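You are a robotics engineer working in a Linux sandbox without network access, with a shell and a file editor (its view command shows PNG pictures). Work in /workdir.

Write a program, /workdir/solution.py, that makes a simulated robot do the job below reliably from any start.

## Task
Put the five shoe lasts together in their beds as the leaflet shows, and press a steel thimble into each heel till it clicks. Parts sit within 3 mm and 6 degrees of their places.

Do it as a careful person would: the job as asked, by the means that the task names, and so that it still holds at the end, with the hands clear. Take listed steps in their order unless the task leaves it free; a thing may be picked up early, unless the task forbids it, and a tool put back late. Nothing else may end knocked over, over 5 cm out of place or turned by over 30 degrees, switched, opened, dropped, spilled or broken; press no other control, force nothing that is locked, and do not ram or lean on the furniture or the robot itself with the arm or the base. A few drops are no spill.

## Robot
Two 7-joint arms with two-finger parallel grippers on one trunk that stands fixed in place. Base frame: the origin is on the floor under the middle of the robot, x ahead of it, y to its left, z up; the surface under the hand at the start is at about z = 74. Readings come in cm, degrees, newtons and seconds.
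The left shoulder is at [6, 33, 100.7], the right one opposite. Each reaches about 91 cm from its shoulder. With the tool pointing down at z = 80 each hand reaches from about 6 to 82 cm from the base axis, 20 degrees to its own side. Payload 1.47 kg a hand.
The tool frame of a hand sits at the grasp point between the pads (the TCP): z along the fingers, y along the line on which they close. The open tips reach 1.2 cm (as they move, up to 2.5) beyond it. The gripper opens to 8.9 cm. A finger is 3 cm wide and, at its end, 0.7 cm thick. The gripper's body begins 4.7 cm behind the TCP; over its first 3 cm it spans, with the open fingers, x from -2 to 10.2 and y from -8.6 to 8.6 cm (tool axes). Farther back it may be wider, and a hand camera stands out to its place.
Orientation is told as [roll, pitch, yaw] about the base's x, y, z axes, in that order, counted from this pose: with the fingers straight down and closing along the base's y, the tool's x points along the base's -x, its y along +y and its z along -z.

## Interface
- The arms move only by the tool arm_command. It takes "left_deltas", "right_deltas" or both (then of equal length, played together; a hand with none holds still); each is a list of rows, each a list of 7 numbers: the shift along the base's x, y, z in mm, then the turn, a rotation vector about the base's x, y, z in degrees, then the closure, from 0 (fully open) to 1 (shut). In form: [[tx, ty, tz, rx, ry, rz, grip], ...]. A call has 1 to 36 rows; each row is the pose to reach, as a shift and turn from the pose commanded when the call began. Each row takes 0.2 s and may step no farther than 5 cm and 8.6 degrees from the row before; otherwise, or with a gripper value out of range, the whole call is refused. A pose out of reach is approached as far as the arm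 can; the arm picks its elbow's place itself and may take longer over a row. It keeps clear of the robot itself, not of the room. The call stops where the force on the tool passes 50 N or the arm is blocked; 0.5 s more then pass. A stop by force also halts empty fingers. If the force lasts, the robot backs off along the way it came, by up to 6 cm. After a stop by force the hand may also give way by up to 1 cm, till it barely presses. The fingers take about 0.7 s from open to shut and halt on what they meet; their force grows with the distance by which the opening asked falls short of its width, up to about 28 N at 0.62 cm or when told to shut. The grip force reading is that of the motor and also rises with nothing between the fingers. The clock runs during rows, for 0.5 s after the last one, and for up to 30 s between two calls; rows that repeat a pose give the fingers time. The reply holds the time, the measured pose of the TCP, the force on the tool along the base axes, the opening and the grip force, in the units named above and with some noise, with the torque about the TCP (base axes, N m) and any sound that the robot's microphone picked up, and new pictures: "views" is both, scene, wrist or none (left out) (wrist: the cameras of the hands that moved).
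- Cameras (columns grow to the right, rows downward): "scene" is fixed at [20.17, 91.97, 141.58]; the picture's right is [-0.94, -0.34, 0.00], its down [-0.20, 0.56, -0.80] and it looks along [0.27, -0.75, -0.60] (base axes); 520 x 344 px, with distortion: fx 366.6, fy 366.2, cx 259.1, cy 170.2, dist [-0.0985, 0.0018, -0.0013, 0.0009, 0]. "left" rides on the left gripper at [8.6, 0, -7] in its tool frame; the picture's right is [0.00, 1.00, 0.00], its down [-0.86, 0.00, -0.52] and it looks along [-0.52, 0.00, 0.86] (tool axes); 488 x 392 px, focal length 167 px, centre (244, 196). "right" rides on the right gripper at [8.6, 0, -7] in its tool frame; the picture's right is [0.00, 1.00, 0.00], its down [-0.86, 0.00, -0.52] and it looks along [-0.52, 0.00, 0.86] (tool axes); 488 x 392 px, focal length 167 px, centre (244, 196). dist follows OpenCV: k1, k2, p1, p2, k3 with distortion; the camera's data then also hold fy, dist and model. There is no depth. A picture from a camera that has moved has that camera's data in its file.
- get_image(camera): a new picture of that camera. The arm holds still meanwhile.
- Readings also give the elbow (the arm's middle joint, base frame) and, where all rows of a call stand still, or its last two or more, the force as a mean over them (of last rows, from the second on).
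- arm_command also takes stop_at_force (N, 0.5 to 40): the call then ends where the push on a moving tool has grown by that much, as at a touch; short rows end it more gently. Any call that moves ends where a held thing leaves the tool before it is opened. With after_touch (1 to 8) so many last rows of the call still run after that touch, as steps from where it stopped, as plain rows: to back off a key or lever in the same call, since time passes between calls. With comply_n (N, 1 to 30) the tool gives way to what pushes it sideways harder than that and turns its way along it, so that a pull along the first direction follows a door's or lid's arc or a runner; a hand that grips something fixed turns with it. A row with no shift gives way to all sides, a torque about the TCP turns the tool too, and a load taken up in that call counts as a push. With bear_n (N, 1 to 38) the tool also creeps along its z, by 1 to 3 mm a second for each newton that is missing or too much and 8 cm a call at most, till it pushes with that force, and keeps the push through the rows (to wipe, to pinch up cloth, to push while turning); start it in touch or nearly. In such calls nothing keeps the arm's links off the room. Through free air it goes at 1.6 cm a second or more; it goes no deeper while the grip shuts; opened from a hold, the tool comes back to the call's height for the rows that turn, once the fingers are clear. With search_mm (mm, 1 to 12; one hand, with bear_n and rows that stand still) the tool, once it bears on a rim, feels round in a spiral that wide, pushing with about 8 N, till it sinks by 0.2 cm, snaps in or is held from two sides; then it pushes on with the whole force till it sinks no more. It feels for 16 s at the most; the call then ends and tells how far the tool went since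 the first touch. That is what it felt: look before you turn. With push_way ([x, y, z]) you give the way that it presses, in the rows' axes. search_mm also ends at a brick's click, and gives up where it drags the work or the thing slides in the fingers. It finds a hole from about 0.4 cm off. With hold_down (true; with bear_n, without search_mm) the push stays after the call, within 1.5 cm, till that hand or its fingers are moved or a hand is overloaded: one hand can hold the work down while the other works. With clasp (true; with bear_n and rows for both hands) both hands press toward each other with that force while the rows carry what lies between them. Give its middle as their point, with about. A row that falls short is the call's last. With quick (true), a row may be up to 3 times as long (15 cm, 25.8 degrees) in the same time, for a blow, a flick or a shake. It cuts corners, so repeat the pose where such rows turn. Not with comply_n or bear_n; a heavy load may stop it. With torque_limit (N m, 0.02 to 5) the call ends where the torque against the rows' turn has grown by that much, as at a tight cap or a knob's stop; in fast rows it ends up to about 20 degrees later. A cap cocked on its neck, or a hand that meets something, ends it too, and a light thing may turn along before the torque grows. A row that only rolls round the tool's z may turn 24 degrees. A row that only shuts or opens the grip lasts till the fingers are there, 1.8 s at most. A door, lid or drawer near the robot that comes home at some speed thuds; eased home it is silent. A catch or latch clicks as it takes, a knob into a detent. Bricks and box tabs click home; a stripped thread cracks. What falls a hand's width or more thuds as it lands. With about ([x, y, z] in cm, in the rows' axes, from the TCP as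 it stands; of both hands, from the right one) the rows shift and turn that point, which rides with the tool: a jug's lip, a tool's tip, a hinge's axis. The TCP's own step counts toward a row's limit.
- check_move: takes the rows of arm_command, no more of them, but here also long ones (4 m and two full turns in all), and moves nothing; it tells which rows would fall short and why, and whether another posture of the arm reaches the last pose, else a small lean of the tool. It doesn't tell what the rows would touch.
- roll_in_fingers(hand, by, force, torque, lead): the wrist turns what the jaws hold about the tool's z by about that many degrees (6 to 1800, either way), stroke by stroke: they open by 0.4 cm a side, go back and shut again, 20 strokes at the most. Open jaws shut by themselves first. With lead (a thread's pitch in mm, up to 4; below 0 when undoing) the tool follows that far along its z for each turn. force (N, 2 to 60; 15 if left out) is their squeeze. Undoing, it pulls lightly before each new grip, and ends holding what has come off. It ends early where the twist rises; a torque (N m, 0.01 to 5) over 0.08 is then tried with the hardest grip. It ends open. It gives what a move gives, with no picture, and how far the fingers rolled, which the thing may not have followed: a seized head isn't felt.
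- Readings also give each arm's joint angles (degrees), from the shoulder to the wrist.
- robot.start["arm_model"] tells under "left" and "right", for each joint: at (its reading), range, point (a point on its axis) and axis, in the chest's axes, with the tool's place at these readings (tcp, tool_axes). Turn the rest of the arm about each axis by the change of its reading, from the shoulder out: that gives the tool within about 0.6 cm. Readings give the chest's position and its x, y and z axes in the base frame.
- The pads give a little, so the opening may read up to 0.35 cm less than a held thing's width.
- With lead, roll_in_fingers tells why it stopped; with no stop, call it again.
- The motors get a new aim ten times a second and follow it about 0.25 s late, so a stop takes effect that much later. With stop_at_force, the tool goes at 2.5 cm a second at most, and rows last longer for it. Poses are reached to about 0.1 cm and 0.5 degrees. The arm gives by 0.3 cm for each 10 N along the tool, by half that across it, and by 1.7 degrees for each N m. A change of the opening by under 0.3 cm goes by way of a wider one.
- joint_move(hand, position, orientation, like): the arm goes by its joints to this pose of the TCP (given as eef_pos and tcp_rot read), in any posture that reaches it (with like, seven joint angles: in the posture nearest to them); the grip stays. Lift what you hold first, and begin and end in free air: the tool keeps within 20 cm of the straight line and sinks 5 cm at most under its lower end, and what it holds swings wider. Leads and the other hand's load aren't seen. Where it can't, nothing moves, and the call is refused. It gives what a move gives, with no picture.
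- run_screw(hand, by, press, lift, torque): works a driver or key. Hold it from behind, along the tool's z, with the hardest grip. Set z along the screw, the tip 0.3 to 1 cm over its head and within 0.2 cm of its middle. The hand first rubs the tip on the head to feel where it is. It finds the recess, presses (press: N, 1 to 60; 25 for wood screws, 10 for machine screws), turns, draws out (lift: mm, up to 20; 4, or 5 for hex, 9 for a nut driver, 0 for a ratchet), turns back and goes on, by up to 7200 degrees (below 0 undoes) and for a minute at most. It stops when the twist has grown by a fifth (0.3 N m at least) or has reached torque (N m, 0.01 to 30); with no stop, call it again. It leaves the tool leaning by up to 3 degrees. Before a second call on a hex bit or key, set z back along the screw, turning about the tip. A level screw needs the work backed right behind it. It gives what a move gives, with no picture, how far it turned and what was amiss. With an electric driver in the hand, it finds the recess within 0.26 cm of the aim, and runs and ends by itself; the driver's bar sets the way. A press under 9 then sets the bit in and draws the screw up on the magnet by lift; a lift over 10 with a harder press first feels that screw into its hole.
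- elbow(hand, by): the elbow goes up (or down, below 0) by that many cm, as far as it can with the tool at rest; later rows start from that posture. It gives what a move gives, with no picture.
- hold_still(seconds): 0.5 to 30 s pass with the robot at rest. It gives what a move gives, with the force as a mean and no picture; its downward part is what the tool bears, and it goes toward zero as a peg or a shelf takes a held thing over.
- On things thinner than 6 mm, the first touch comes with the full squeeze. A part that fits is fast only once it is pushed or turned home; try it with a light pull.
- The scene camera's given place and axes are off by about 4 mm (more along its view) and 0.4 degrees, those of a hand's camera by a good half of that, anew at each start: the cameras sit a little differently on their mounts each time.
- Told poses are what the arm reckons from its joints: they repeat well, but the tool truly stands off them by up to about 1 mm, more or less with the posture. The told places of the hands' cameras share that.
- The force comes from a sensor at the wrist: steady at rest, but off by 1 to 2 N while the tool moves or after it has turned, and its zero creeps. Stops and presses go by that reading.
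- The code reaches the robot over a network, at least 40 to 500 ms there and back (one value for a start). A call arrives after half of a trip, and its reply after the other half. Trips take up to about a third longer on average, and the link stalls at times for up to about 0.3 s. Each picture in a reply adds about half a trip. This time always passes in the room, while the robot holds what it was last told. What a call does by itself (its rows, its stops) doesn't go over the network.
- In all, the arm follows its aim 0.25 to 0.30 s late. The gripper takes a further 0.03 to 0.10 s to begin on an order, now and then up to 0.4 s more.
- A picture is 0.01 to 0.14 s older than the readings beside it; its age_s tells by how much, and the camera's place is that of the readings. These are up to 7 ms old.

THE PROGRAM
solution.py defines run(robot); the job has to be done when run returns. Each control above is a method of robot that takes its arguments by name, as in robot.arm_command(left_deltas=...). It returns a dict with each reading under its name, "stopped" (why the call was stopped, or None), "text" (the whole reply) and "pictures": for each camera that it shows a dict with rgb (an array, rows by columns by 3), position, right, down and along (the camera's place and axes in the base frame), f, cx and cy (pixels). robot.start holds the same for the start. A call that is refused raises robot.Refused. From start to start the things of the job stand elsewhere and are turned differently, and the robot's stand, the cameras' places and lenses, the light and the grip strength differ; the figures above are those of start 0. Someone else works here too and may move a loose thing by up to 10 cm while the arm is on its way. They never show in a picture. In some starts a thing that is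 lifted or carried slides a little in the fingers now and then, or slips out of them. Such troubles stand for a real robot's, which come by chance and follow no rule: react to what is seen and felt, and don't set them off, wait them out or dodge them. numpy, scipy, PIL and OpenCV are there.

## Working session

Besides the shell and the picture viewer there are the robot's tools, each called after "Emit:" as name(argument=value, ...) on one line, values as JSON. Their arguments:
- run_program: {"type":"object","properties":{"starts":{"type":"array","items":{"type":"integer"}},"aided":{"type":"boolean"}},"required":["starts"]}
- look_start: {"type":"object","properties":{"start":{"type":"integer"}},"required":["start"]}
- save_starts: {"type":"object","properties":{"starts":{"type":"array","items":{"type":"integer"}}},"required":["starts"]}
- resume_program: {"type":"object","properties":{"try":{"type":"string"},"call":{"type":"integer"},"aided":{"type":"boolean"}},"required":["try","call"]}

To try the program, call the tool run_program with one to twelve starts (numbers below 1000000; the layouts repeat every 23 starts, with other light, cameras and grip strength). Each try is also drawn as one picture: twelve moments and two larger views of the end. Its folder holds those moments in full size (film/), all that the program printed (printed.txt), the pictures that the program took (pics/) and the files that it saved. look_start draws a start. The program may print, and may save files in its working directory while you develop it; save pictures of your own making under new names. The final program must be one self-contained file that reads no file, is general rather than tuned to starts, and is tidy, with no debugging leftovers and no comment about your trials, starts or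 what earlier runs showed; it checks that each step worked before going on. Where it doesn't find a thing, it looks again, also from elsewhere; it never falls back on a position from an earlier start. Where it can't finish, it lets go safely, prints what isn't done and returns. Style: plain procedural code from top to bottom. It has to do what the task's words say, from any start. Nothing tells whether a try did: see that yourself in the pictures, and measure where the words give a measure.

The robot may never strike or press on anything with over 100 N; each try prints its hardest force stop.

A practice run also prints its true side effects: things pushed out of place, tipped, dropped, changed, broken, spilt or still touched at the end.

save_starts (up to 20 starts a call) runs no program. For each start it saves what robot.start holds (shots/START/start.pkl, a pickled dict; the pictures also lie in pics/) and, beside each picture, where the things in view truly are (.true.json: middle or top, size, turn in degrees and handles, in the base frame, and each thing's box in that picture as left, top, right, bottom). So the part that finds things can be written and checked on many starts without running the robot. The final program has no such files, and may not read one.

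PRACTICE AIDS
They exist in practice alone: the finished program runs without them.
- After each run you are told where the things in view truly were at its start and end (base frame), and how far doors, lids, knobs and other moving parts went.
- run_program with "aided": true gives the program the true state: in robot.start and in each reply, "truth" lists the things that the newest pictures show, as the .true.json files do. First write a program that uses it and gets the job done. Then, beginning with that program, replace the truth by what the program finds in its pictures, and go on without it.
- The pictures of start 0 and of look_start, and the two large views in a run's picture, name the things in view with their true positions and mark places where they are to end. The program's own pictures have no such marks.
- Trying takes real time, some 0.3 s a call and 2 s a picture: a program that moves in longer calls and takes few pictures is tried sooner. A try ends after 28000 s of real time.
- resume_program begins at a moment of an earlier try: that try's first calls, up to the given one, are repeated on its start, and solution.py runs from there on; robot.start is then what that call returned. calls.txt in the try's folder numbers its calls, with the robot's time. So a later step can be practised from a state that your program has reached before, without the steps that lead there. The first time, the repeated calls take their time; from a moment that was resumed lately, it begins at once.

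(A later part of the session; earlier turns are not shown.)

```bash
cd /workdir && sed -n 1555,2082p final_solution.py
```

```text
# ---------------------------------------------------------------- picking up and holding

HOVER = 7.0  # how far back from a grip, or above a goal, the hand stops to look
LIFT = 2.5  # how far a thing is lifted before its hold is checked


def pick_up(job, thing, plan):
    """Grip and lift a thing. Gives the hold (hand, thing, and its pose in the tool frame), or None."""
    hand, spot = plan["hand"], centre_of(thing)
    grasp, hover = np.linalg.inv(thing["pose"]) @ plan["pose"], plan["pose"] @ shift(-HOVER * Z)
    set_gap(job, hand, plan["opening"])
    view = go(job, hand, hover) and look(job, hand)
    if not (view and check_place(job, thing, view)):
        thing["failed"].append((hand, plan["pose"]))
        lose(thing)
        return None
    if not thing["doubted"] and moved_things(job, [view], spot):
        thing["doubted"] = True
        look_again(job, spot)
        return None
    thing["doubted"] = False
    if norm(centre_of(thing) - spot) > 0.5 or norm(turn_between(plan["pose"], thing["pose"] @ grasp)) > 12:
        return None
    blocked = move_to(job, hand, thing["pose"] @ grasp, stop_at_force=5)["stopped"]
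    if not blocked and not presence(job, thing, look_between_fingers(job, hand)) < 0.6:
        leeway = 0.15 * plan["width"] + 0.3
        set_gap(job, hand, plan["width"] - leeway - 0.5)  # so that one finger alone cannot push it far
        if finger_gap(job, hand) > plan["width"] - leeway:
            set_gap(job, hand, 0)
        gap, hold = finger_gap(job, hand), new_hold(job, hand, thing)
        if abs(gap - plan["width"]) < leeway:
            move_by(job, hand, LIFT * Z, speed=4)
            if finger_gap(job, hand) > gap - 0.5 and see_hold(job, hold):
                return hold
            if finger_gap(job, hand) > EMPTY:
                move_by(job, hand, -LIFT * Z, speed=0.6, stop_at_force=4)
        set_gap(job, hand, max(plan["opening"], gap + RELEASE))
    thing["failed"].append((hand, plan["pose"]))
    lose(thing)
    move_to(job, hand, hover, speed=6)
    return None


def new_hold(job, hand, thing):
    """The hold on a thing that the fingers have just shut on. The pads turn a thimble square and centre it."""
    grip = np.linalg.inv(tool_pose(job, hand)) @ thing["pose"]
    if thing["kind"] == "thimble":
        middle, axis = apply(grip, thing["centre"]), grip[:3, 2]
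        square = axis * (Y if abs(axis[1]) > 0.7 else X + Z)
        grip = shift(-middle[1] * Y) @ about(middle, turn_onto(axis, square)) @ grip
    return {"hand": hand, "thing": thing, "grip": grip, "origin": tool_pose(job, hand)}


def look_between_fingers(job, hand):
    """A picture for what lies between the fingers, which they cannot hide."""
    view = look(job, hand)
    return dict(view, hidden=view["palm"], whole=view)


def grip_point(hold):
    return apply(hold["grip"], THIMBLE_LENGTH * Z) if hold["thing"]["kind"] == "thimble" else 1.5 * Z


def line_of_sight(hold):
    return unit(grip_point(hold) - place_of(CAMERA_MOUNT))


def see_hold(job, hold):
    """Measure how the thing sits in the fingers. Gives the picture, or None if it is not seen there."""
    hand, thing = hold["hand"], hold["thing"]
    if finger_gap(job, hand) < EMPTY:
        return None
    view = look_between_fingers(job, hand)
    start, frame = view["tool"] @ hold["grip"], view["tool"] @ shift(grip_point(hold))
    if thing["kind"] == "thimble":
        slide = np.r_[np.cross(Y, line_of_sight(hold)), 0, 0, 0]
        fits = [fit_thimble(thing, [view], start, freedoms, frame)
                for freedoms in ([0.2 * slide], [slide], [slide, (0, 0, 0, 0, 40, 0)])]
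        (pose, quality), _ = max(zip(fits, (0, 0.06, 0.2)), key=lambda entry: entry[0][1] - entry[1])
        good = quality > 0.18
    else:
        views = [part_view(job, thing, view)]
        pose, quality = fit_outline(job, thing, views, start, (0.3, 0.05, 0.3, 1.5, 4, 2), frame)
        if quality < 0.7:
            slips = [np.eye(4), shift(across(-Z, frame[:3, 1]))]
            slips += [about(place_of(frame), turn(angle * frame[:3, 1])) for angle in (-15, 15)]
            wide = max((fit_outline(job, thing, views, slip @ start, (1, 0.3, 1, 8, 15, 12), frame, (16, 12) + REACHES)
                        for slip in slips[:4 if quality < 0.5 else 1]), key=lambda fit: fit[1])
            if wide[1] > quality + 0.13:
                pose, quality = wide
        good = quality > 0.45 or (quality > 0.25 and overlap(views[0], thing, pose)[0] > 0.7)
    thing["pose"] = pose if good else start
    hold["grip"] = np.linalg.inv(view["tool"]) @ thing["pose"]
    return view["whole"] if good else None


def follow_hand(job, hold):
    """Tells whether the thing is still held. If it is not, its pose stays where it was last held."""
    held = finger_gap(job, hold["hand"]) > EMPTY
    if held:
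        hold["thing"]["pose"] = tool_pose(job, hold["hand"]) @ hold["grip"]
    return held


def check_hold(job, hold):
    """Tells whether the thing is still held, and measures how. A heel on its forepart shows too little for that."""
    return follow_hand(job, hold) and (joined(job, hold["thing"]) or see_hold(job, hold) is not None)


def carry(job, hold, pose):
    """Bring the held thing to a pose in free air. Gives the picture of it there, or None."""
    thing = hold["thing"]
    load = apply(hold["grip"], thing["points"][::3])
    if joined(job, thing):
        move_by(job, hold["hand"], (HEEL_HEIGHT - LIFT) * Z, speed=4)
    arrived = go(job, hold["hand"], pose @ np.linalg.inv(hold["grip"]), load, [thing])
    return see_hold(job, hold) if follow_hand(job, hold) and arrived else None


def move_held(job, hold, pose, **options):
    move_to(job, hold["hand"], pose @ np.linalg.inv(hold["grip"]), **options)
    return follow_hand(job, hold)


def feel_along(job, hold, aim, path, force=3.5):
    """Lead the held thing slowly through (x, y, z, speed) in the aim's frame till it meets something."""
    rows, start = [np.zeros((1, 3))], place_of(hold["thing"]["pose"])
    for *point, speed in path:
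        way = apply(aim, point) - start
        rows.append(np.linspace(rows[-1][-1], way, int(norm(way - rows[-1][-1]) / (0.2 * speed)) + 2)[1:])
    rows = np.concatenate(rows[1:])
    rows = rows[np.linspace(0, len(rows) - 1, min(len(rows), 36)).round().astype(int)]
    send(job, hold["hand"], np.c_[rows, 0 * rows], stop_at_force=force)
    return follow_hand(job, hold)


def height_over(thing, pose):
    return apply(thing["pose"] - pose, thing["centre"])[2]


def lowest_point(thing):
    return apply(thing["pose"], thing["points"])[:, 2].min()


def let_go(job, hand, rise):
    set_gap(job, hand, finger_gap(job, hand) + RELEASE)
    move_by(job, hand, rise * Z, speed=8)


# ---------------------------------------------------------------- putting things together

def ring_of_nudges(*radii):
    return [np.zeros(3)] * 2 + [nudge for i, radius in enumerate(radii) for nudge in circle(radius, 0, 6 * i + 6)]


# Each way in as points (x, y, z, speed), the force that ends it, the height under which the thing is in,
# and the shifts to try where it snags. The heel comes down behind the forepart and closes up to its dovetail.
WAYS_IN = {
    "forepart": (((-0.05, 0, 1.2, 0), (-0.05, 0, -0.25, 0.6)), 3.5, 0.33, ring_of_nudges(0.25)),
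    "dovetail": (((-0.3, 0, 6, 0), (-0.3, 0, 5.1, 0.7), (-0.1, 0, 4.5, 0.5), (-0.06, 0, 1, 1.4)),
                 5.5, 1.5, ring_of_nudges(0.17)),
    "heel": (((0, 0, 1, 0), (0, 0, -0.25, 0.7)), 5, 0.25, ring_of_nudges(0.15, 0.27)[1:10]),
    "thimble": (((0, 0, 0.6, 0), (0, 0, -0.4, 0.45), (0, 0, -1.1, 0.6)), 6.5, -0.7, ring_of_nudges(0.15, 0.3))}


def plate_shift(job, view):
    """By how much the plate stands off its known place as the arm reckons it in this posture."""
    def misfit(values):
        return dot(project(view, apply(job["plate"], points) + values) - found, normals)

    values = np.zeros(3)
    for reach in (3, 2, 1.5):
        points, found, normals = bed_edges(view, view["camera"], shift(values) @ job["plate"], reach)
        values = robust_step(misfit, values, (0.04, 0.04, 0.02), reach / 4)
    return values


def lead_in(job, hold, aim, way):
    """Lead the held thing along one of WAYS_IN, trying again beside it where it snags. Tells whether it is in."""
    thing, hand = hold["thing"], hold["hand"]
    (entry, *path), force, depth, nudges = WAYS_IN[way]
    for nudge in nudges:
        above = aim @ shift(entry[:3] + nudge)
        for _ in range(3):
            apart = norm(place_of(thing["pose"]) - place_of(above))
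            if apart < 0.06:
                break
            if not (move_held(job, hold, above, stop_at_force=5) and (apart < 0.25 or check_hold(job, hold))):
                return False
        if not (feel_along(job, hold, aim @ shift(nudge), path, force) and check_hold(job, hold)):
            return False
        height = height_over(thing, aim)
        if height < depth:
            return True
        if thing["kind"] == "thimble" and nudge is nudges[0] and abs(height) > 0.2:
            sight = line_of_sight(hold)  # the touch tells the slip along it, which the camera cannot
            slip = np.clip(height, -0.45, 0.45) * sight / (tool_pose(job, hand)[2, :3] @ sight)
            hold["grip"] = shift(-slip) @ hold["grip"]
        move_by(job, hand, max(entry[2] - height, 0.5) * Z, speed=4)
        if not (check_hold if way == "dovetail" else follow_hand)(job, hold):
            return False
    return False


def seat_part(job, hold, goal):
    """Put a forepart into its bed, or slide a heel down its forepart's dovetail. Tells whether it let go."""
    thing = hold["thing"]
    view = carry(job, hold, shift(HOVER * Z) @ goal)
    if view is None or hand_clearance(obstacles(job, None, [thing]), (goal @ np.linalg.inv(hold["grip"]))[None],
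                                      finger_gap(job, hold["hand"]))[0] < -0.15:
        return False
    aim = shift(plate_shift(job, view)) @ goal
    if thing["kind"] == "heel":
        forepart = part(job, "forepart", thing["size"])
        if presence(job, forepart, view) < 0.6:
            lose(forepart)
            return False
        dovetail, _ = fit_outline(job, forepart, [part_view(job, forepart, view)], aim,
                                  (0.04, 0.04, 0.01, 0.01, 0.01, 0.5), reaches=REACHES[3:])
        if not lead_in(job, hold, dovetail, "dovetail"):
            return False
    if not lead_in(job, hold, aim, thing["kind"]):
        return False
    let_go(job, hold["hand"], HOVER)
    view = look(job, hold["hand"])
    check_seat(job, thing, [dict(view, camera=shift(-plate_shift(job, view)) @ view["camera"])])
    return True


def hole_pose(heel):
    """The pose of a thimble whose foot stands in the mouth of this heel's hole."""
    return heel["pose"] @ shift(hole_mouth(heel))


def hole_shift(job, heel, view):
    """By how much the picture shows a heel's hole off its known place; zero if it does not show it."""
    def misfit(values):
        return dot(project(view, apply(heel["pose"], points) + values) - found, normals)[fall > 8]

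    view, values = part_view(job, heel, view), np.zeros(3)
    for reach in REACHES[2:]:
        points, found, normals, fall = hole_edges(view, heel, shift(values) @ heel["pose"], reach)
        values = robust_step(misfit, values, (0.2, 0.2, 0.005), reach / 3)
    return values if (abs(misfit(values)) < 0.6).sum() >= 10 else np.zeros(3)


def seat_thimble(job, hold, goal):
    """Put a thimble into a heel's hole and press it home, also if it slips out just over it. Tells whether it did."""
    thing, heel = hold["thing"], open_heel(job)
    aside = (goal @ np.linalg.inv(hold["grip"]))[:3, :3] @ np.cross(line_of_sight(hold), Y)
    sight = (goal @ np.linalg.inv(hold["grip"]))[:3, :3] @ line_of_sight(hold)
    view = carry(job, hold, shift(3.5 * Z + 2 * unit(across(aside, Z)) * (sight[2] < -0.8)) @ goal)
    aim = goal
    if view:
        covered = view["hidden"] | grown(silhouette(view, thing["pose"], thing["pieces"]), 1)
        aim = shift(hole_shift(job, heel, dict(view, hidden=covered))) @ goal
    if view and lead_in(job, hold, aim, "thimble"):
        aim = thing["pose"]
    elif follow_hand(job, hold) or norm(across(place_of(tool_pose(job, hold["hand"]) - goal), Z)) > 5:
        return False
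    mouth, clicks = at_height(place_of(aim)[:2], place_of(goal)[2]), job["clicks"]
    let_go(job, hold["hand"], 2.5)
    thing["pose"] = goal @ shift((FLANGE_THICKNESS - THIMBLE_LENGTH) * Z)
    height = press_home(job, hold["hand"], mouth)
    if job["clicks"] > clicks or FLANGE_THICKNESS < height < 1:
        thing["seated"] = heel["plugged"] = True
        heel["clicked"] = job["clicks"] > clicks
    else:
        lose(thing)
    return True


def press_home(job, hand, mouth):
    """Press on a hole with shut fingertips, ever harder, till it clicks. Gives the height at which they bore."""
    place, here = mouth + (tip_reach(0) + 2.2) * Z, tool_pose(job, hand)
    pose = shift(place) @ turn_onto(here[:3, 2], -Z) @ shift(-place_of(here)) @ here
    if norm(turn_between(here, pose)) > 15 or solve_arm(hand, pose)[1] < 3 or norm(place - place_of(here)) > 5:
        hand = nearer_hand(mouth)
        poses = upright_tool(place, np.arange(0, 360, 15)[:, None])
        pose = poses[np.argmin(abs(solve_arm(hand, poses)[0][:, 6]))]
        if not go(job, hand, pose):
            return np.inf
    set_gap(job, hand, 0)
    clicks = job["clicks"]
    move_to(job, hand, pose)
    move_by(job, hand, -1.3 * Z, speed=1.5, stop_at_force=4)
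    for force in (8, 14, 22, 32):
        send(job, hand, np.zeros((8, 6)), bear_n=force)
        height = place_of(tool_pose(job, hand))[2] - tip_reach(0) - mouth[2]
        if job["clicks"] > clicks or height < FLANGE_THICKNESS:
            break
    move_by(job, hand, 4 * Z, speed=6)
    return height


# ---------------------------------------------------------------- setting things down on the way

def free_spots(job, hand, thing, goal):
    """Spots with room for the thing and the fingers, in reach of this hand and of the one by the goal; best first."""
    points = bench_points(job, 1.5, TABLE + 2).reshape(-1, 3)
    solids = obstacles(job, None, [thing])[1:]
    radius = {"forepart": 5, "heel": 4, "thimble": 2.5}[thing["kind"]]
    room, more_room = (ball_clearance(solids, points[:, None], radius + extra) for extra in (0, 3))
    reach = [norm(across(points - SHOULDER[arm], Z)) for arm in (hand, nearer_hand(place_of(goal)))]
    inside = depth_within(job, BENCH_CORNERS, points)
    costs = abs(reach[0] - 50) / 3 + (np.maximum(reach[1] - 60, 0) / 3.5) ** 2 - 3 * more_room - np.minimum(inside, 13)
    usable, spots = (room > 0) & (reach[0] < 76) & (inside > 5), []
    for i in np.argsort(costs):
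        if usable[i] and len(spots) < 16 and all(norm(points[i] - spot) > 4 for spot in spots):
            spots.append(points[i])
    return spots


def plan_staging(job, hold, goals, taken):
    """Where to set the held thing down so that it can be gripped anew for one of the goals; or None."""
    hand, thing, gap = hold["hand"], hold["thing"], finger_gap(job, hold["hand"])
    solids, held = obstacles(job, hand, [thing]), thing["pose"]
    spots = [spot for spot in free_spots(job, hand, thing, goals[0]) if all(norm(spot - other) > 9 for other in taken)]
    (costs,), (lifts,), rests = plan_releases(thing, hold["grip"][None], [gap])
    least, best = np.inf, None
    for i in np.argsort(costs)[np.arange(8) ** 2]:
        if best is not None or np.isinf(costs[i]):
            break
        for spot, yaws in itertools.product(spots, np.arange(0, 360, 15).reshape(8, 3)):
            poses = shift(lifts[i] * Z) @ [resting_pose(job, thing, DOWNS[i], yaw, spot) for yaw in yaws]
            cost, pose = plan_put(solids, hand, hold["grip"], gap, poses)
            if least > 25 and cost < least:
                thing["pose"] = on_floor(job, thing, turn_onto(pose[:3, :3] @ rests[i], -Z) @ pose, spot)
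                plan = plan_pick(job, thing, goals, least - cost, 3 * STAGING_COST)
                if plan:
                    least, best = cost + plan["cost"], pose
    thing["pose"] = held
    return best


def set_down(job, hold, goals, taken=()):
    """Set the held thing on the bench, away from the spots that are taken, to be found and gripped anew."""
    thing, hand = hold["thing"], hold["hand"]
    for attempts_left in range(7)[::-1]:
        if not follow_hand(job, hold):
            break
        pose = plan_staging(job, hold, goals, taken)
        if pose is None:
            thing["failed"].append((hand, hold["origin"]))
        else:
            taken = [*taken, apply(pose, thing["centre"])] if attempts_left % 2 else taken
            carry(job, hold, shift(HOVER * Z) @ pose)
            if follow_hand(job, hold) and norm(across(apply(thing["pose"] - pose, thing["centre"]), Z)) < 3:
                move_held(job, hold, shift(Z) @ pose, stop_at_force=5)
            elif attempts_left:
                continue
        drop = lowest_point(thing) - TABLE
        if not (follow_hand(job, hold)
                and feel_along(job, hold, shift(place_of(thing["pose"])), [(0, 0, -drop - 0.4, 0.5)])):
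            continue
        if pose is not None and attempts_left and lowest_point(thing) > TABLE + 0.8:
            move_by(job, hand, LIFT * Z, speed=6)
            continue
        set_gap(job, hand, finger_gap(job, hand) + RELEASE)
        move_to(job, hand, tool_pose(job, hand) @ shift(-HOVER * Z), speed=4)
        if pose is not None and norm(place_of(thing["pose"] - pose)) < 2:
            thing["pose"] = pose
            if tilt_of(pose) < 1 and check_place(job, thing, look(job, hand)):
                return
        break
    lose(thing)


# ---------------------------------------------------------------- the job

LEAFLET_ORDER = ("orange", "green", "yellow", "red", "blue")
TRIES = 16  # for each thing
PATIENCE = 3600  # seconds for the whole job


def open_heel(job):
    return next((thing for thing in job["things"]
                 if thing["kind"] == "heel" and thing["seated"] and not thing["plugged"]), None)


def goals_of(job, thing):
    """The poses in which a thing may be let into its place."""
    if thing["kind"] != "thimble":
        return bed_pose(job, thing["size"])[None]
    heel = open_heel(job) or dict(part(job, "heel", 2), pose=bed_pose(job, 2))
    return hole_pose(heel) @ turn(np.outer(range(0, 360, 15), Z))


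def make_room(job, thing, goals):
    """Set aside a loose thing that keeps the hand from this one or its place. Tells whether there is such a one."""
    spots = [centre_of(thing), place_of(goals[0])]
    least = (plan_pick(job, thing, goals) or {"cost": np.inf})["cost"]
    for other in loose_things(job):
        if other is thing or other["pose"] is None or norm(spots - centre_of(other)).min() > 15:
            continue
        pose, other["pose"] = other["pose"], None
        helps = plan_pick(job, thing, goals, least - 10)
        other["pose"] = pose
        plan = helps and plan_pick(job, other, goals_of(job, other), max(least - STAGING_COST, 30), staging_cost=0)
        if plan:
            hold = pick_up(job, other, plan)
            if hold:
                set_down(job, hold, goals_of(job, other), spots)
            return True
    return False


def shift_last(job, heel):
    """Shift a last that is together, but not down in its bed, home by its heel. Failing that, take the heel off."""
    goals, forepart = goals_of(job, heel), other_half(job, heel)
    plan = plan_pick(job, heel, goals)
    near = norm(place_of(heel["pose"] - goals[0])) < 1.2 and not heel["shifted"]
    hold = plan and pick_up(job, heel, plan)
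    if hold:
        heel["shifted"], heel["seated"] = near, False
        if near:
            move_held(job, hold, goals[0] @ shift((-0.1, 0, LIFT)), speed=0.5, stop_at_force=6)
            lead_in(job, hold, goals[0], "heel")
            let_go(job, hold["hand"], HOVER)
            lose(heel)
        else:
            set_down(job, hold, goals)
        lose(forepart)


def advance(job, thing):
    """Bring a thing one move nearer to its place: into it, or to where it can be gripped better."""
    if thing["kind"] == "forepart" and joined(job, thing):
        shift_last(job, other_half(job, thing))
        return
    goals = goals_of(job, thing)
    plan = plan_pick(job, thing, goals, staging_cost=STAGING_COST * min(1 + thing["stagings"], 3))
    hampered = plan is None or plan["cost"] > 75 + 50 * tipped(thing) or (thing["tries"] > 4 and not plan["direct"])
    if hampered and make_room(job, thing, goals):
        return
    if plan is None:
        thing["tries"] += 3
        lose(thing)
        return
    hold = pick_up(job, thing, plan)
    if hold is None:
        return
    hand = hold["hand"]
    _, goal = plan_put(obstacles(job, hand, [thing]), hand, hold["grip"], finger_gap(job, hand), goals)
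    staging = goal is None or not plan["square"]
    if not staging and (seat_thimble if thing["kind"] == "thimble" else seat_part)(job, hold, goal):
        return
    still_held = follow_hand(job, hold)
    thing["stagings"] += staging
    if still_held and plan["direct"]:
        thing["futile"].append(plan["style"])
    set_down(job, hold, goals)
    if still_held and not staging:
        lose(thing)
        look_again(job, place_of(goal))


def next_thing(job):
    """The first thing in the leaflet's order that can be put in its place. Thimbles that stand go first."""
    foreparts, heels = ([part(job, kind, COLOURS.index(colour)) for colour in LEAFLET_ORDER]
                        for kind in ("forepart", "heel"))
    due = foreparts + [heel for heel, forepart in zip(heels, foreparts) if forepart["seated"]]
    if open_heel(job):
        found = [thing for thing in thimbles(job) if thing["pose"] is not None]
        due += sorted(found, key=lambda thing: (tipped(thing), -centre_of(thing)[1]))
    return next((thing for thing in due if not (thing["seated"] or thing["missing"] or thing["tries"] >= TRIES)), None)


def assemble(job):
    """Put things into their places for as long as there is one to be found and worth another try."""
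    for thing in job["things"]:
        thing["missing"] = False
    while job["readings"]["clock"] < PATIENCE:
        for thing in job["things"]:
            if thing["pose"] is None and not thing["missing"]:
                search(job, thing)
        thing = next_thing(job)
        if thing is None:
            return
        thing["tries"] += 1
        if thing["pose"] is not None:
            advance(job, thing)


def inspect(job):
    """Look over the lasts, and press again where no click was heard."""
    for size in (3, 1):
        look_again(job, place_of(bed_pose(job, size)))
    for heel in job["things"]:
        if heel["seated"] and heel["plugged"] and not heel["clicked"]:
            clicks = job["clicks"]
            press_home(job, "left", place_of(hole_pose(heel)))
            heel["clicked"] = job["clicks"] > clicks


def undone(job):
    parts = [thing for thing in job["things"] if thing["kind"] != "thimble"]
    return ([f"the {thing['name']} is not in its bed" for thing in parts if not thing["seated"]]
            + [f"no thimble has clicked into the {thing['name']}" for thing in parts
               if thing["kind"] == "heel" and not thing["clicked"]])


def clear_hands(job):
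    """Set down whatever is still held, and take both hands out of the way."""
    for hand in HANDS:
        if job["closure"][hand] == 1 and finger_gap(job, hand) > EMPTY:
            move_by(job, hand, (TABLE - place_of(tool_pose(job, hand))[2]) * Z, speed=1, stop_at_force=4)
            let_go(job, hand, HOVER)
    for hand in HANDS:
        park(job, hand)


def run(robot):
    job = new_job(robot)
    if not any(survey(job, overview) for overview in overviews(job)):
        print("Nothing is done: the plate with the beds was not found.")
        return
    for _ in range(3):
        try:
            assemble(job)
            inspect(job)
        except robot.Refused as refusal:
            print(f"A move was refused: {refusal}")
        clear_hands(job)
        if not undone(job):
            print("All five lasts are together in their beds, each with its thimble clicked in.")
            return
    print("Not done: " + "; ".join(undone(job)))
```

```bash
cd /workdir && python3 final.py && cp final_solution.py solution.py && cp -r src src_v6 && grep -n "open(\|say(\|report(\|truth\|pickle\|print(" solution.py; python3 -c "import ast;ast.parse(open('solution.py').read())"
```

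```text
unused ['run'] dups set()
once ['clock', 'natural', 'fine', 'cy', 'cx', 'stopped', 'dark', 'along', 'name', 'down', 'rgb', 'heard', 'snap', 'position', 'ij', 'click', 'whole', 'f']
2082 lines
2070:        print("Nothing is done: the plate with the beds was not found.")
2077:            print(f"A move was refused: {refusal}")
2080:            print("All five lasts are together in their beds, each with its thimble clicked in.")
2082:    print("Not done: " + "; ".join(undone(job)))
```

Emit:
run_program(starts=[100,101,102,103,104,105,106,107,108,109,110,111])

```text
start 100: the program ran to its end; ended at 905 s after 494 calls; force stops 0; side effects: none; picture: runs/031_start100/film.png
truly, at the start (base frame, cm): yellow last forepart middle [61.3, 36.2, 76.7], turned 92.0 degrees; yellow last heel middle [69.3, -20.3, 76.8], turned -102.0 degrees; green last forepart middle [64.8, 54.7, 76.7], turned 5.0 degrees; green last heel middle [61.2, -31.0, 76.8], turned 48.0 degrees; orange last forepart middle [48.7, 52.0, 76.7], turned -63.0 degrees; orange last heel middle [71.4, -29.3, 76.8], turned 53.0 degrees; blue last forepart middle [78.9, 44.0, 76.7], turned -76.0 degrees; blue last heel middle [56.7, -19.6, 76.8], turned -115.0 degrees; red last forepart middle [47.7, 37.5, 76.7], turned -106.0 degrees; red last heel middle [46.4, -19.1, 76.8], turned 149.0 degrees; steel thimble middle [47.3, 23.8, 75.4], turned -16.0 degrees; steel thimble middle [50.6, 30.6, 75.4], turned -45.0 degrees; steel thimble middle [75.0, 22.3, 75.4], turned 148.0 degrees; steel thimble middle [43.0, 23.8, 75.4], turned -37.0 degrees; steel thimble middle [50.7, -10.2, 75.4], turned -30.0 degrees; thimble block middle [47.5, 8.0, 74.8], turned -90.0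 degrees
truly, at the end (base frame, cm): yellow last forepart middle [65.9, 22.8, 77.9], turned -90.0 degrees; yellow last heel middle [59.1, 22.9, 78.0], turned -90.0 degrees; green last forepart middle [66.4, 15.4, 77.9], turned -90.0 degrees; green last heel middle [59.3, 15.5, 78.0], turned -90.0 degrees; orange last forepart middle [66.8, 8.0, 77.9], turned -90.0 degrees; orange last heel middle [59.3, 8.2, 78.0], turned -90.0 degrees; blue last forepart middle [67.3, 0.6, 77.9], turned -90.0 degrees; blue last heel middle [59.6, 0.8, 78.0], turned -90.0 degrees; red last forepart middle [67.8, -6.8, 77.9], turned -89.0 degrees; red last heel middle [59.7, -6.7, 78.0], turned -90.0 degrees; steel thimble middle [58.8, 15.4, 79.7], turned -165.0 degrees; steel thimble middle [58.8, 22.8, 79.7], turned -45.0 degrees; steel thimble middle [58.7, 8.1, 79.7], turned -127.0 degrees
All five lasts are together in their beds, each with its thimble clicked in.

start 101: the program ran to its end; ended at 631 s after 409 calls; force stops 0; side effects: none; picture: runs/031_start101/film.png
truly, at the start (base frame, cm): yellow last forepart middle [73.4, 49.5, 76.7], turned -14.0 degrees; yellow last heel middle [73.8, -25.2, 76.8], turned -97.0 degrees; green last forepart middle [49.3, 30.8, 76.7], turned 136.0 degrees; green last heel middle [41.8, -15.6, 76.8], turned 26.0 degrees; orange last forepart middle [47.2, 48.1, 76.7], turned 47.0 degrees; orange last heel middle [64.0, -21.3, 76.8], turned 88.0 degrees; blue last forepart middle [74.8, 3.2, 76.7], turned -171.0 degrees; blue last heel middle [73.0, -33.8, 76.8], turned 27.0 degrees; red last forepart middle [64.3, 33.9, 76.7], turned -44.0 degrees; red last heel middle [50.8, -23.0, 76.8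], turned -119.0 degrees; steel thimble middle [41.1, 22.7, 75.4], turned -118.0 degrees; steel thimble middle [35.8, -2.6, 75.4], turned -160.0 degrees; steel thimble middle [69.4, 25.3, 75.4], turned 11.0 degrees; steel thimble middle [41.9, -22.2, 75.4], turned -109.0 degrees; steel thimble middle [47.1, 15.1, 75.4], turned -116.0 degrees; thimble block middle [42.5, 3.0, 74.8], turned -90.0 degrees
truly, at the end (base frame, cm): yellow last forepart middle [60.9, 17.9, 77.9], turned -90.0 degrees; yellow last heel middle [54.1, 18.0, 78.0], turned -89.0 degrees; green last forepart middle [61.4, 10.4, 77.9], turned -90.0 degrees; green last heel middle [54.3, 10.4, 78.0], turned -90.0 degrees; orange last forepart middle [61.9, 3.0, 77.9], turned -89.0 degrees; orange last heel middle [54.5, 3.0, 78.0], turned -89.0 degrees; blue last forepart middle [62.4, -4.4, 77.9], turned -89.0 degrees; blue last heel middle [54.6, -4.3, 78.0], turned -90.0 degrees; red last forepart middle [62.8, -11.7, 77.9], turned -90.0 degrees; red last heel middle [54.7, -11.7, 78.0], turned -89.0 degrees; steel thimble middle [53.8, 10.4, 79.7], turned -130.0 degrees; steel thimble middle [53.9, -4.4, 79.7], turned -4.0 degrees; steel thimble middle [53.7, 17.9, 79.7], turned -164.0 degrees; steel thimble middle [53.7, -11.8, 79.7], turned -40.0 degrees; steel thimble middle [53.9, 2.9, 79.7], turned -102.0 degrees; cream jar middle [44.5, 59.5, 75.5], turned -90.0 degrees
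All five lasts are together in their beds, each with its thimble clicked in.

start 102: the program ran to its end; ended at 712 s after 400 calls; force stops 0; side effects: none; picture: runs/031_start102/film.png
truly, at the start (base frame, cm): yellow last forepart middle [73.2, 38.5, 76.7], turned -91.0 degrees; yellow last heel middle [53.4, -23.9, 76.8], turned -100.0 degrees; green last forepart middle [49.6, 29.2, 76.7], turned -116.0 degrees; green last heel middle [71.9, -14.2, 76.8], turned -87.0 degrees; orange last forepart middle [60.8, 52.9, 76.7], turned -83.0 degrees; orange last heel middle [75.0, -28.7, 76.8], turned -119.0 degrees; blue last forepart middle [61.5, 29.3, 76.7], turned 166.0 degrees; blue last heel middle [40.2, -25.9, 76.8], turned -4.0 degrees; red last forepart middle [43.9, 38.6, 76.7], turned -86.0 degrees; red last heel middle [57.4, -35.5, 76.8], turned 102.0 degrees; steel thimble middle [73.3, 18.7, 75.4], turned 13.0 degrees; steel thimble middle [36.9, 6.8, 75.4], turned 165.0 degrees; steel thimble middle [36.2, 25.4, 75.4], turned 173.0 degrees; steel thimble middle [38.2, -18.3, 75.4], turned -172.0 degrees; steel thimble middle [45.4, -28.0, 75.4], turned 110.0 degrees; thimble block middle [42.5, 3.0, 74.8], turned -90.0 degrees
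truly, at the end (base frame, cm): yellow last forepart middle [60.8, 17.8, 77.9], turned -90.0 degrees; yellow last heel middle [54.0, 17.9, 78.0], turned -90.0 degrees; green last forepart middle [61.3, 10.4, 77.9], turned -90.0 degrees; green last heel middle [54.2, 10.6, 78.0], turned -91.0 degrees; orange last forepart middle [61.8, 3.0, 77.9], turned -90.0 degrees; orange last heel middle [54.4, 3.1, 78.0], turned -90.0 degrees; blue last forepart middle [62.3, -4.4, 77.9], turned -90.0 degrees; blue last heel middle [54.5, -4.3, 78.0], turned -91.0 degrees; red last forepart middle [62.9, -11.8, 77.9], turned -90.0 degrees; red last heel middle [54.8, -11.7, 78.0], turned -90.0 degrees; steel thimble middle [53.7, 10.5, 79.7], turned -136.0 degrees; steel thimble middle [53.7, 3.0, 79.7], turned 45.0 degrees; steel thimble middle [53.6, 17.8, 79.7], turned 165.0 degrees; steel thimble middle [53.7, -4.4, 79.7], turned -147.0 degrees; steel thimble middle [53.9, -11.8, 79.7], turned 115.0 degrees; cream jar middle [44.5, 59.5, 75.5], turned -90.0 degrees
All five lasts are together in their beds, each with its thimble clicked in.

start 103: the program ran to its end; ended at 737 s after 488 calls; force stops 0; side effects: none; picture: runs/031_start103/film.png
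truly, at the start (base frame, cm): yellow last forepart middle [77.7, 26.1, 76.7], turned 168.0 degrees; yellow last heel middle [69.9, -21.5, 76.8], turned -7.0 degrees; green last forepart middle [54.8, 32.9, 76.7], turned 14.0 degrees; green last heel middle [58.8, -27.4, 76.8], turned 90.0 degrees; orange last forepart middle [54.4, 53.1, 76.7], turned 96.0 degrees; orange last heel middle [79.7, 4.3, 76.8], turned 172.0 degrees; blue last forepart middle [71.3, 39.0, 76.7], turned -85.0 degrees; blue last heel middle [79.3, -20.7, 76.8], turned -51.0 degrees; red last forepart middle [53.9, 43.4, 76.7], turned -93.0 degrees; red last heel middle [75.7, -30.6, 76.8], turned -142.0 degrees; steel thimble middle [46.6, 26.5, 75.4], turned 17.0 degrees; steel thimble middle [44.5, 39.0, 75.4], turned 150.0 degrees; steel thimble middle [51.4, 7.2, 75.4], turned 63.0 degrees; steel thimble middle [72.8, -13.9, 75.4], turned 51.0 degrees; steel thimble middle [80.1, -4.6, 75.4], turned -106.0 degrees; thimble block middle [47.5, 8.0, 74.8], turned -90.0 degrees
truly, at the end (base frame, cm): yellow last forepart middle [66.0, 22.9, 77.9], turned -90.0 degrees; yellow last heel middle [59.2, 22.9, 78.0], turned -90.0 degrees; green last forepart middle [66.4, 15.4, 77.9], turned -90.0 degrees; green last heel middle [59.3, 15.5, 78.0], turned -90.0 degrees; orange last forepart middle [66.9, 8.0, 77.9], turned -90.0 degrees; orange last heel middle [59.5, 8.1, 78.0], turned -90.0 degrees; blue last forepart middle [67.4, 0.6, 77.9], turned -90.0 degrees; blue last heel middle [59.6, 0.6, 78.0], turned -90.0 degrees; red last forepart middle [67.8, -6.8, 77.9], turned -90.0 degrees; red last heel middle [59.7, -6.7, 78.0], turned -90.0 degrees; steel thimble middle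 [58.8, -6.8, 79.7], turned -128.0 degrees
All five lasts are together in their beds, each with its thimble clicked in.

start 104: the program ran to its end; ended at 774 s after 465 calls; force stops 0; side effects: none; picture: runs/031_start104/film.png
truly, at the start (base frame, cm): yellow last forepart middle [63.7, 42.8, 76.7], turned 29.0 degrees; yellow last heel middle [59.4, -25.4, 76.8], turned -34.0 degrees; green last forepart middle [46.3, 30.3, 76.7], turned 104.0 degrees; green last heel middle [77.2, 2.0, 76.8], turned -81.0 degrees; orange last forepart middle [51.9, 49.4, 76.7], turned 97.0 degrees; orange last heel middle [49.4, -32.6, 76.8], turned 14.0 degrees; blue last forepart middle [70.9, 27.2, 76.7], turned -97.0 degrees; blue last heel middle [48.7, -19.2, 76.8], turned 170.0 degrees; red last forepart middle [48.7, 39.5, 76.7], turned -98.0 degrees; red last heel middle [71.0, -26.4, 76.8], turned 100.0 degrees; steel thimble middle [75.2, 19.4, 75.4], turned 70.0 degrees; steel thimble middle [45.7, 23.7, 75.4], turned 148.0 degrees; steel thimble middle [59.1, 30.5, 75.4], turned 114.0 degrees; steel thimble middle [50.2, 22.6, 75.4], turned 7.0 degrees; steel thimble middle [79.6, -9.1, 75.4], turned -152.0 degrees; thimble block middle [47.5, 3.0, 74.8], turned -90.0 degrees
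truly, at the end (base frame, cm): yellow last forepart middle [65.8, 17.8, 77.9], turned -90.0 degrees; yellow last heel middle [59.0, 18.0, 78.0], turned -90.0 degrees; green last forepart middle [66.4, 10.4, 77.9], turned -89.0 degrees; green last heel middle [59.3, 10.4, 78.0], turned -89.0 degrees; orange last forepart middle [66.9, 3.0, 77.9], turned -90.0 degrees; orange last heel middle [59.4, 3.2, 78.0], turned -91.0 degrees; blue last forepart middle [67.3, -4.4, 77.9], turned -90.0 degrees; blue last heel middle [59.6, -4.2, 78.0], turned -90.0 degrees; red last forepart middle [67.9, -11.8, 77.9], turned -90.0 degrees; red last heel middle [59.8, -11.7, 78.0], turned -90.0 degrees; steel thimble middle [58.9, -11.8, 79.7], turned -126.0 degrees; steel thimble middle [58.8, -4.3, 79.7], turned -43.0 degrees
All five lasts are together in their beds, each with its thimble clicked in.

start 105: the program ran to its end; ended at 825 s after 462 calls; force stops 0; side effects: none; picture: runs/031_start105/film.png
truly, at the start (base frame, cm): yellow last forepart middle [62.2, 31.1, 76.7], turned 85.0 degrees; yellow last heel middle [47.6, -33.4, 76.8], turned -165.0 degrees; green last forepart middle [41.3, 17.7, 76.7], turned 121.0 degrees; green last heel middle [80.3, -38.0, 76.8], turned -74.0 degrees; orange last forepart middle [51.1, 31.8, 76.7], turned 171.0 degrees; orange last heel middle [69.6, -26.4, 76.8], turned -113.0 degrees; blue last forepart middle [77.1, 25.9, 76.7], turned 35.0 degrees; blue last heel middle [42.3, -21.0, 76.8], turned 63.0 degrees; red last forepart middle [38.3, 31.4, 76.7], turned 48.0 degrees; red last heel middle [59.2, -29.1, 76.8], turned -76.0 degrees; steel thimble middle [60.4, 21.9, 75.4],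 turned -79.0 degrees; steel thimble middle [70.1, -5.3, 75.4], turned -137.0 degrees; steel thimble middle [69.2, 10.8, 75.4], turned -147.0 degrees; steel thimble middle [41.5, -27.2, 75.4], turned -173.0 degrees; steel thimble middle [38.0, 8.9, 75.4], turned -12.0 degrees; thimble block middle [42.5, -2.0, 74.8], turned -90.0 degrees
truly, at the end (base frame, cm): yellow last forepart middle [60.7, 12.9, 77.9], turned -89.0 degrees; yellow last heel middle [54.0, 12.9, 78.0], turned -90.0 degrees; green last forepart middle [61.3, 5.4, 77.9], turned -90.0 degrees; green last heel middle [54.1, 5.5, 78.0], turned -90.0 degrees; orange last forepart middle [61.9, -2.0, 77.9], turned -89.0 degrees; orange last heel middle [54.5, -1.9, 78.0], turned -89.0 degrees; blue last forepart middle [62.4, -9.4, 77.9], turned -90.0 degrees; blue last heel middle [54.7, -9.4, 78.0], turned -90.0 degrees; red last forepart middle [62.8, -16.8, 77.9], turned -90.0 degrees; red last heel middle [54.7, -16.7, 78.0], turned -90.0 degrees; steel thimble middle [53.6, 12.8, 79.7], turned 137.0 degrees; steel thimble middle [53.9, -9.5, 79.7], turned -134.0 degrees; steel thimble middle [53.6, 5.4, 79.7], turned -40.0 degrees; steel thimble middle [53.8, -16.8, 79.7], turned 135.0 degrees; steel thimble middle [53.8, -2.0, 79.7], turned -15.0 degrees; cream jar middle [44.5, 54.5, 75.5], turned -90.0 degrees
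All five lasts are together in their beds, each with its thimble clicked in.

start 106: the program ran to its end; ended at 1139 s after 609 calls; force stops 0; side effects: none; picture: runs/031_start106/film.png
truly, at the start (base frame, cm): yellow last forepart middle [66.0, 28.7, 76.7], turned -7.0 degrees; yellow last heel middle [79.6, -26.1, 76.8], turned 23.0 degrees; green last forepart middle [44.7, 13.7, 76.7], turned -175.0 degrees; green last heel middle [64.8, -32.9, 76.8], turned -88.0 degrees; orange last forepart middle [49.7, 35.8, 76.7], turned -94.0 degrees; orange last heel middle [72.2, -43.9, 76.8], turned 14.0 degrees; blue last forepart middle [66.1, 19.0, 76.7], turned 85.0 degrees; blue last heel middle [55.9, -45.0, 76.8], turned -111.0 degrees; red last forepart middle [49.8, 25.0, 76.7], turned -88.0 degrees; red last heel middle [51.6, -34.5, 76.8], turned -139.0 degrees; steel thimble middle [37.5, 34.3, 75.4], turned 150.0 degrees; steel thimble middle [46.6, -1.2, 75.4], turned 159.0 degrees; steel thimble middle [38.8, 11.5, 75.4], turned -38.0 degrees; steel thimble middle [44.8, -33.2, 75.4], turned -167.0 degrees; steel thimble middle [45.3, -41.5, 75.4], turned 159.0 degrees; thimble block middle [42.5, -7.0, 74.8], turned -90.0 degrees
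truly, at the end (base frame, cm): yellow last forepart middle [60.8, 7.8, 77.9], turned -90.0 degrees; yellow last heel middle [54.0, 7.9, 78.0], turned -90.0 degrees; green last forepart middle [61.4, 0.4, 77.9], turned -90.0 degrees; green last heel middle [54.2, 0.4, 78.0], turned -89.0 degrees; orange last forepart middle [61.8, -6.9, 77.9], turned -89.0 degrees; orange last heel middle [54.4, -6.9, 78.0], turned -89.0 degrees; blue last forepart middle [62.4, -14.4, 77.9], turned -90.0 degrees; blue last heel middle [54.6, -14.2, 78.0], turned -90.0 degrees; red last forepart middle [62.8, -21.8, 77.9], turned -90.0 degrees; red last heel middle [54.7, -21.7, 78.0], turned -90.0 degrees; steel thimble middle [53.8, -21.8, 79.7], turned -1.0 degrees; steel thimble middle [53.7, 0.3, 79.7], turned 136.0 degrees; steel thimble middle [53.6, 7.8, 79.7], turned -145.0 degrees; steel thimble middle [53.7, -7.0, 79.7], turned -165.0 degrees; steel thimble middle [53.8, -14.3, 79.7], turned 112.0 degrees; cream jar middle [44.5, 49.5, 75.5], turned -90.0 degrees
truly, parts that move: pink box left front ear turns from 90 (shut) to 0 (open) degrees: 0 at the start, 0 to 0 on the way, 0 at the end; pink box inner wall turns from 90 (shut) to 0 (open) degrees: 0 at the start, 0 to 0 on the way, 0 at the end
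All five lasts are together in their beds, each with its thimble clicked in.

start 107: the program ran to its end; ended at 754 s after 424 calls; force stops 0; side effects: none; picture: runs/031_start107/film.png
truly, at the start (base frame, cm): yellow last forepart middle [64.1, 35.1, 76.7], turned 38.0 degrees; yellow last heel middle [45.8, -21.1, 76.8], turned -9.0 degrees; green last forepart middle [49.4, 31.3, 76.7], turned 133.0 degrees; green last heel middle [77.5, -34.1, 76.8], turned -72.0 degrees; orange last forepart middle [56.8, 53.5, 76.7], turned 41.0 degrees; orange last heel middle [58.7, -29.6, 76.8], turned 95.0 degrees; blue last forepart middle [75.9, 47.9, 76.7], turned 91.0 degrees; blue last heel middle [57.6, -17.4, 76.8], turned -61.0 degrees; red last forepart middle [46.4, 42.4, 76.7], turned 99.0 degrees; red last heel middle [71.4, -25.1, 76.8], turned 154.0 degrees; steel thimble middle [47.6, -8.5, 75.4], turned -54.0 degrees; steel thimble middle [48.7, -13.7, 75.4], turned -123.0 degrees; steel thimble middle [77.4, 16.1, 75.4], turned 99.0 degrees; steel thimble middle [77.2, -0.1, 75.4], turned -148.0 degrees; steel thimble middle [52.4, 10.4, 75.4], turned 156.0 degrees; thimble block middle [47.5, 8.0, 74.8], turned -90.0 degrees
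truly, at the end (base frame, cm): yellow last forepart middle [65.7, 22.9, 77.9], turned -89.0 degrees; yellow last heel middle [58.9, 22.9, 78.0], turned -89.0 degrees; green last forepart middle [66.3, 15.4, 77.9], turned -90.0 degrees; green last heel middle [59.2, 15.5, 78.0], turned -90.0 degrees; orange last forepart middle [66.9, 8.0, 77.9], turned -90.0 degrees; orange last heel middle [59.5, 8.2, 78.0], turned -90.0 degrees; blue last forepart middle [67.3, 0.6, 77.9], turned -90.0 degrees; blue last heel middle [59.5, 0.7, 78.0], turned -90.0 degrees; red last forepart middle [67.8, -6.8, 77.9], turned -90.0 degrees; red last heel middle [59.7, -6.6, 78.0], turned -90.0 degrees; steel thimble middle [58.6, 22.8, 79.7], turned -99.0 degrees; steel thimble middle [58.9, 8.1, 79.7], turned -166.0 degrees; steel thimble middle [58.7, 15.4, 79.7], turned 18.0 degrees
All five lasts are together in their beds, each with its thimble clicked in.

start 108: the program ran to its end; ended at 900 s after 548 calls; force stops 0; side effects: none; picture: runs/031_start108/film.png
truly, at the start (base frame, cm): yellow last forepart middle [76.7, 40.1, 76.7], turned 119.0 degrees; yellow last heel middle [42.7, -18.9, 76.8], turned -177.0 degrees; green last forepart middle [42.0, 24.2, 76.7], turned -162.0 degrees; green last heel middle [70.3, -35.5, 76.8], turned -70.0 degrees; orange last forepart middle [55.3, 47.8, 76.7], turned 59.0 degrees; orange last heel middle [50.0, -32.3, 76.8], turned 175.0 degrees; blue last forepart middle [69.7, 27.8, 76.7], turned -81.0 degrees; blue last heel middle [73.5, -8.6, 76.8], turned -12.0 degrees; red last forepart middle [48.5, 36.3, 76.7], turned -93.0 degrees; red last heel middle [41.7, -37.2, 76.8], turned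 51.0 degrees; steel thimble middle [38.1, 11.8, 75.4], turned -88.0 degrees; steel thimble middle [46.2, 13.6, 74.7], turned 85.0 degrees; steel thimble middle [36.1, 0.6, 75.4], turned -146.0 degrees; steel thimble middle [64.2, -24.7, 75.4], turned -102.0 degrees; steel thimble middle [36.7, 8.4, 75.4], turned -85.0 degrees; thimble block middle [42.5, 3.0, 74.8], turned -90.0 degrees
truly, at the end (base frame, cm): yellow last forepart middle [60.8, 17.8, 77.9], turned -90.0 degrees; yellow last heel middle [54.0, 18.0, 78.0], turned -90.0 degrees; green last forepart middle [61.3, 10.4, 77.9], turned -90.0 degrees; green last heel middle [54.2, 10.5, 78.0], turned -90.0 degrees; orange last forepart middle [61.8, 3.0, 77.9], turned -90.0 degrees; orange last heel middle [54.3, 3.1, 78.0], turned -89.0 degrees; blue last forepart middle [62.3, -4.4, 77.9], turned -91.0 degrees; blue last heel middle [54.5, -4.2, 78.0], turned -91.0 degrees; red last forepart middle [62.7, -11.8, 77.9], turned -90.0 degrees; red last heel middle [54.7, -11.7, 78.0], turned -90.0 degrees; steel thimble middle [53.7, 17.9, 79.7], turned -37.0 degrees; steel thimble middle [53.7, -11.8, 79.7], turned 92.0 degrees; steel thimble middle [53.7, 3.0, 79.7], turned 108.0 degrees; steel thimble middle [53.7, -4.3, 79.7], turned -81.0 degrees; steel thimble middle [53.7, 10.4, 79.7], turned -101.0 degrees; cream jar middle [44.5, 59.5, 75.5], turned -90.0 degrees
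All five lasts are together in their beds, each with its thimble clicked in.

start 109: the program ran to its end; ended at 639 s after 436 calls; force stops 0; side effects: none; picture: runs/031_start109/film.png
truly, at the start (base frame, cm): yellow last forepart middle [45.0, 30.8, 76.7], turned 161.0 degrees; yellow last heel middle [63.5, -39.6, 76.8], turned 91.0 degrees; green last forepart middle [55.9, 27.6, 76.7], turned 8.0 degrees; green last heel middle [60.2, -25.9, 76.8], turned -148.0 degrees; orange last forepart middle [53.5, 43.5, 76.7], turned 103.0 degrees; orange last heel middle [73.9, -31.7, 76.8], turned -50.0 degrees; blue last forepart middle [65.1, 27.0, 76.7], turned 160.0 degrees; blue last heel middle [46.6, -21.0, 76.8], turned -159.0 degrees; red last forepart middle [77.4, 39.2, 76.7], turned -135.0 degrees; red last heel middle [46.4, -35.6, 76.8], turned -43.0 degrees; steel thimble middle [74.4, -1.4, 75.4], turned 12.0 degrees; steel thimble middle [49.8, 15.1, 75.4], turned 64.0 degrees; steel thimble middle [78.3, -12.6, 75.4], turned -40.0 degrees; steel thimble middle [42.0, -14.0, 75.4], turned -19.0 degrees; steel thimble middle [77.2, -7.0, 75.4], turned -8.0 degrees; thimble block middle [47.5, -2.0, 74.8], turned -90.0 degrees
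truly, at the end (base frame, cm): yellow last forepart middle [65.9, 12.8, 77.9], turned -89.0 degrees; yellow last heel middle [59.1, 12.8, 78.0], turned -89.0 degrees; green last forepart middle [66.4, 5.5, 77.9], turned -90.0 degrees; green last heel middle [59.4, 5.5, 78.0], turned -90.0 degrees; orange last forepart middle [66.9, -1.9, 77.9], turned -90.0 degrees; orange last heel middle [59.5, -1.8, 78.0], turned -90.0 degrees; blue last forepart middle [67.4, -9.4, 77.9], turned -90.0 degrees; blue last heel middle [59.6, -9.2, 78.0], turned -90.0 degrees; red last forepart middle [67.7, -16.7, 77.9], turned -90.0 degrees; red last heel middle [59.6, -16.7, 78.0], turned -89.0 degrees; steel thimble middle [58.9, 5.4, 79.7], turned 20.0 degrees; steel thimble middle [58.8, 12.7, 79.7], turned 67.0 degrees; steel thimble middle [58.8, -9.3, 79.7], turned 84.0 degrees; steel thimble middle [58.7, -16.8, 79.7], turned 79.0 degrees; steel thimble middle [58.9, -1.9, 79.7], turned 77.0 degrees
All five lasts are together in their beds, each with its thimble clicked in.

start 110: the program ran to its end; ended at 755 s after 503 calls; force stops 0; side effects: none; picture: runs/031_start110/film.png
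truly, at the start (base frame, cm): yellow last forepart middle [75.3, 37.3, 76.7], turned -90.0 degrees; yellow last heel middle [48.1, -33.2, 76.8], turned 172.0 degrees; green last forepart middle [58.5, 34.3, 76.7], turned 101.0 degrees; green last heel middle [61.8, -30.3, 76.8], turned -30.0 degrees; orange last forepart middle [41.4, 44.8, 76.7], turned 25.0 degrees; orange last heel middle [78.8, -2.8, 76.8], turned -148.0 degrees; blue last forepart middle [80.0, 24.2, 76.7], turned -37.0 degrees; blue last heel middle [47.2, -21.8, 76.8], turned 34.0 degrees; red last forepart middle [53.9, 44.8, 76.7], turned -97.0 degrees; red last heel middle [71.0, -34.4, 76.8], turned -83.0 degrees; steel thimble middle [49.3, 35.1, 75.4], turned -24.0 degrees; steel thimble middle [41.1, 2.7, 75.4], turned -167.0 degrees; steel thimble middle [42.6, -5.5, 75.4], turned 154.0 degrees; steel thimble middle [51.1, 13.6, 75.4], turned 95.0 degrees; steel thimble middle [82.1, -15.9, 75.4], turned -95.0 degrees; thimble block middle [47.5, -2.0, 74.8], turned -90.0 degrees
truly, at the end (base frame, cm): yellow last forepart middle [66.0, 12.9, 77.9], turned -90.0 degrees; yellow last heel middle [59.2, 13.0, 78.0], turned -90.0 degrees; green last forepart middle [66.4, 5.4, 77.9], turned -90.0 degrees; green last heel middle [59.3, 5.5, 78.0], turned -90.0 degrees; orange last forepart middle [66.8, -2.0, 77.9], turned -90.0 degrees; orange last heel middle [59.3, -1.9, 78.0], turned -90.0 degrees; blue last forepart middle [67.4, -9.4, 77.9], turned -90.0 degrees; blue last heel middle [59.6, -9.3, 78.0], turned -90.0 degrees; red last forepart middle [67.7, -16.7, 77.9], turned -90.0 degrees; red last heel middle [59.6, -16.6, 78.0], turned -90.0 degrees; steel thimble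 middle [58.8, 12.9, 79.7], turned -45.0 degrees; steel thimble middle [58.7, -2.0, 79.7], turned -146.0 degrees; steel thimble middle [58.8, -9.4, 79.7], turned 168.0 degrees; steel thimble middle [58.8, 5.4, 79.7], turned 130.0 degrees; steel thimble middle [58.7, -16.7, 79.7], turned 4.0 degrees
All five lasts are together in their beds, each with its thimble clicked in.

start 111: the program ran to its end; ended at 622 s after 419 calls; force stops 0; side effects: none; picture: runs/031_start111/film.png
truly, at the start (base frame, cm): yellow last forepart middle [60.4, 43.2, 76.7], turned 89.0 degrees; yellow last heel middle [60.4, -30.0, 76.8], turned -40.0 degrees; green last forepart middle [29.3, 23.1, 76.7], turned 18.0 degrees; green last heel middle [69.6, -24.6, 76.8], turned -72.0 degrees; orange last forepart middle [34.7, 38.4, 76.7], turned 38.0 degrees; orange last heel middle [34.1, -43.7, 76.8], turned 138.0 degrees; blue last forepart middle [54.4, 21.6, 76.7], turned -24.0 degrees; blue last heel middle [32.2, -27.0, 76.8], turned 28.0 degrees; red last forepart middle [41.9, 25.1, 76.7], turned -113.0 degrees; red last heel middle [54.7, -47.3, 76.8], turned 89.0 degrees; steel thimble middle [42.2, 13.3, 75.4], turned -121.0 degrees; steel thimble middle [37.4, -15.3, 75.4], turned 15.0 degrees; steel thimble middle [31.1, 10.2, 75.4], turned 15.0 degrees; steel thimble middle [45.9, -30.8, 75.4], turned 171.0 degrees; steel thimble middle [41.3, -29.9, 75.4], turned -13.0 degrees; thimble block middle [32.5, -7.0, 74.8], turned -90.0 degrees
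truly, at the end (base frame, cm): yellow last forepart middle [51.0, 7.8, 77.9], turned -90.0 degrees; yellow last heel middle [44.2, 7.9, 78.0], turned -90.0 degrees; green last forepart middle [51.4, 0.4, 77.9], turned -90.0 degrees; green last heel middle [44.2, 0.5, 78.0], turned -90.0 degrees; orange last forepart middle [51.8, -7.0, 77.9], turned -90.0 degrees; orange last heel middle [44.4, -6.9, 78.0], turned -90.0 degrees; blue last forepart middle [52.4, -14.4, 77.9], turned -90.0 degrees; blue last heel middle [44.6, -14.3, 78.0], turned -89.0 degrees; red last forepart middle [52.8, -21.7, 77.9], turned -90.0 degrees; red last heel middle [44.7, -21.7, 78.0], turned -90.0 degrees; steel thimble middle [43.8, 7.9, 79.7], turned -44.0 degrees; steel thimble middle [43.8, -7.0, 79.7], turned -165.0 degrees; steel thimble middle [43.7, 0.4, 79.7], turned 15.0 degrees; steel thimble middle [43.8, -21.8, 79.7], turned 6.0 degrees; steel thimble middle [43.8, -14.4, 79.7], turned -161.0 degrees; cream jar middle [34.5, 49.5, 75.5], turned -90.0 degrees
All five lasts are together in their beds, each with its thimble clicked in.
```

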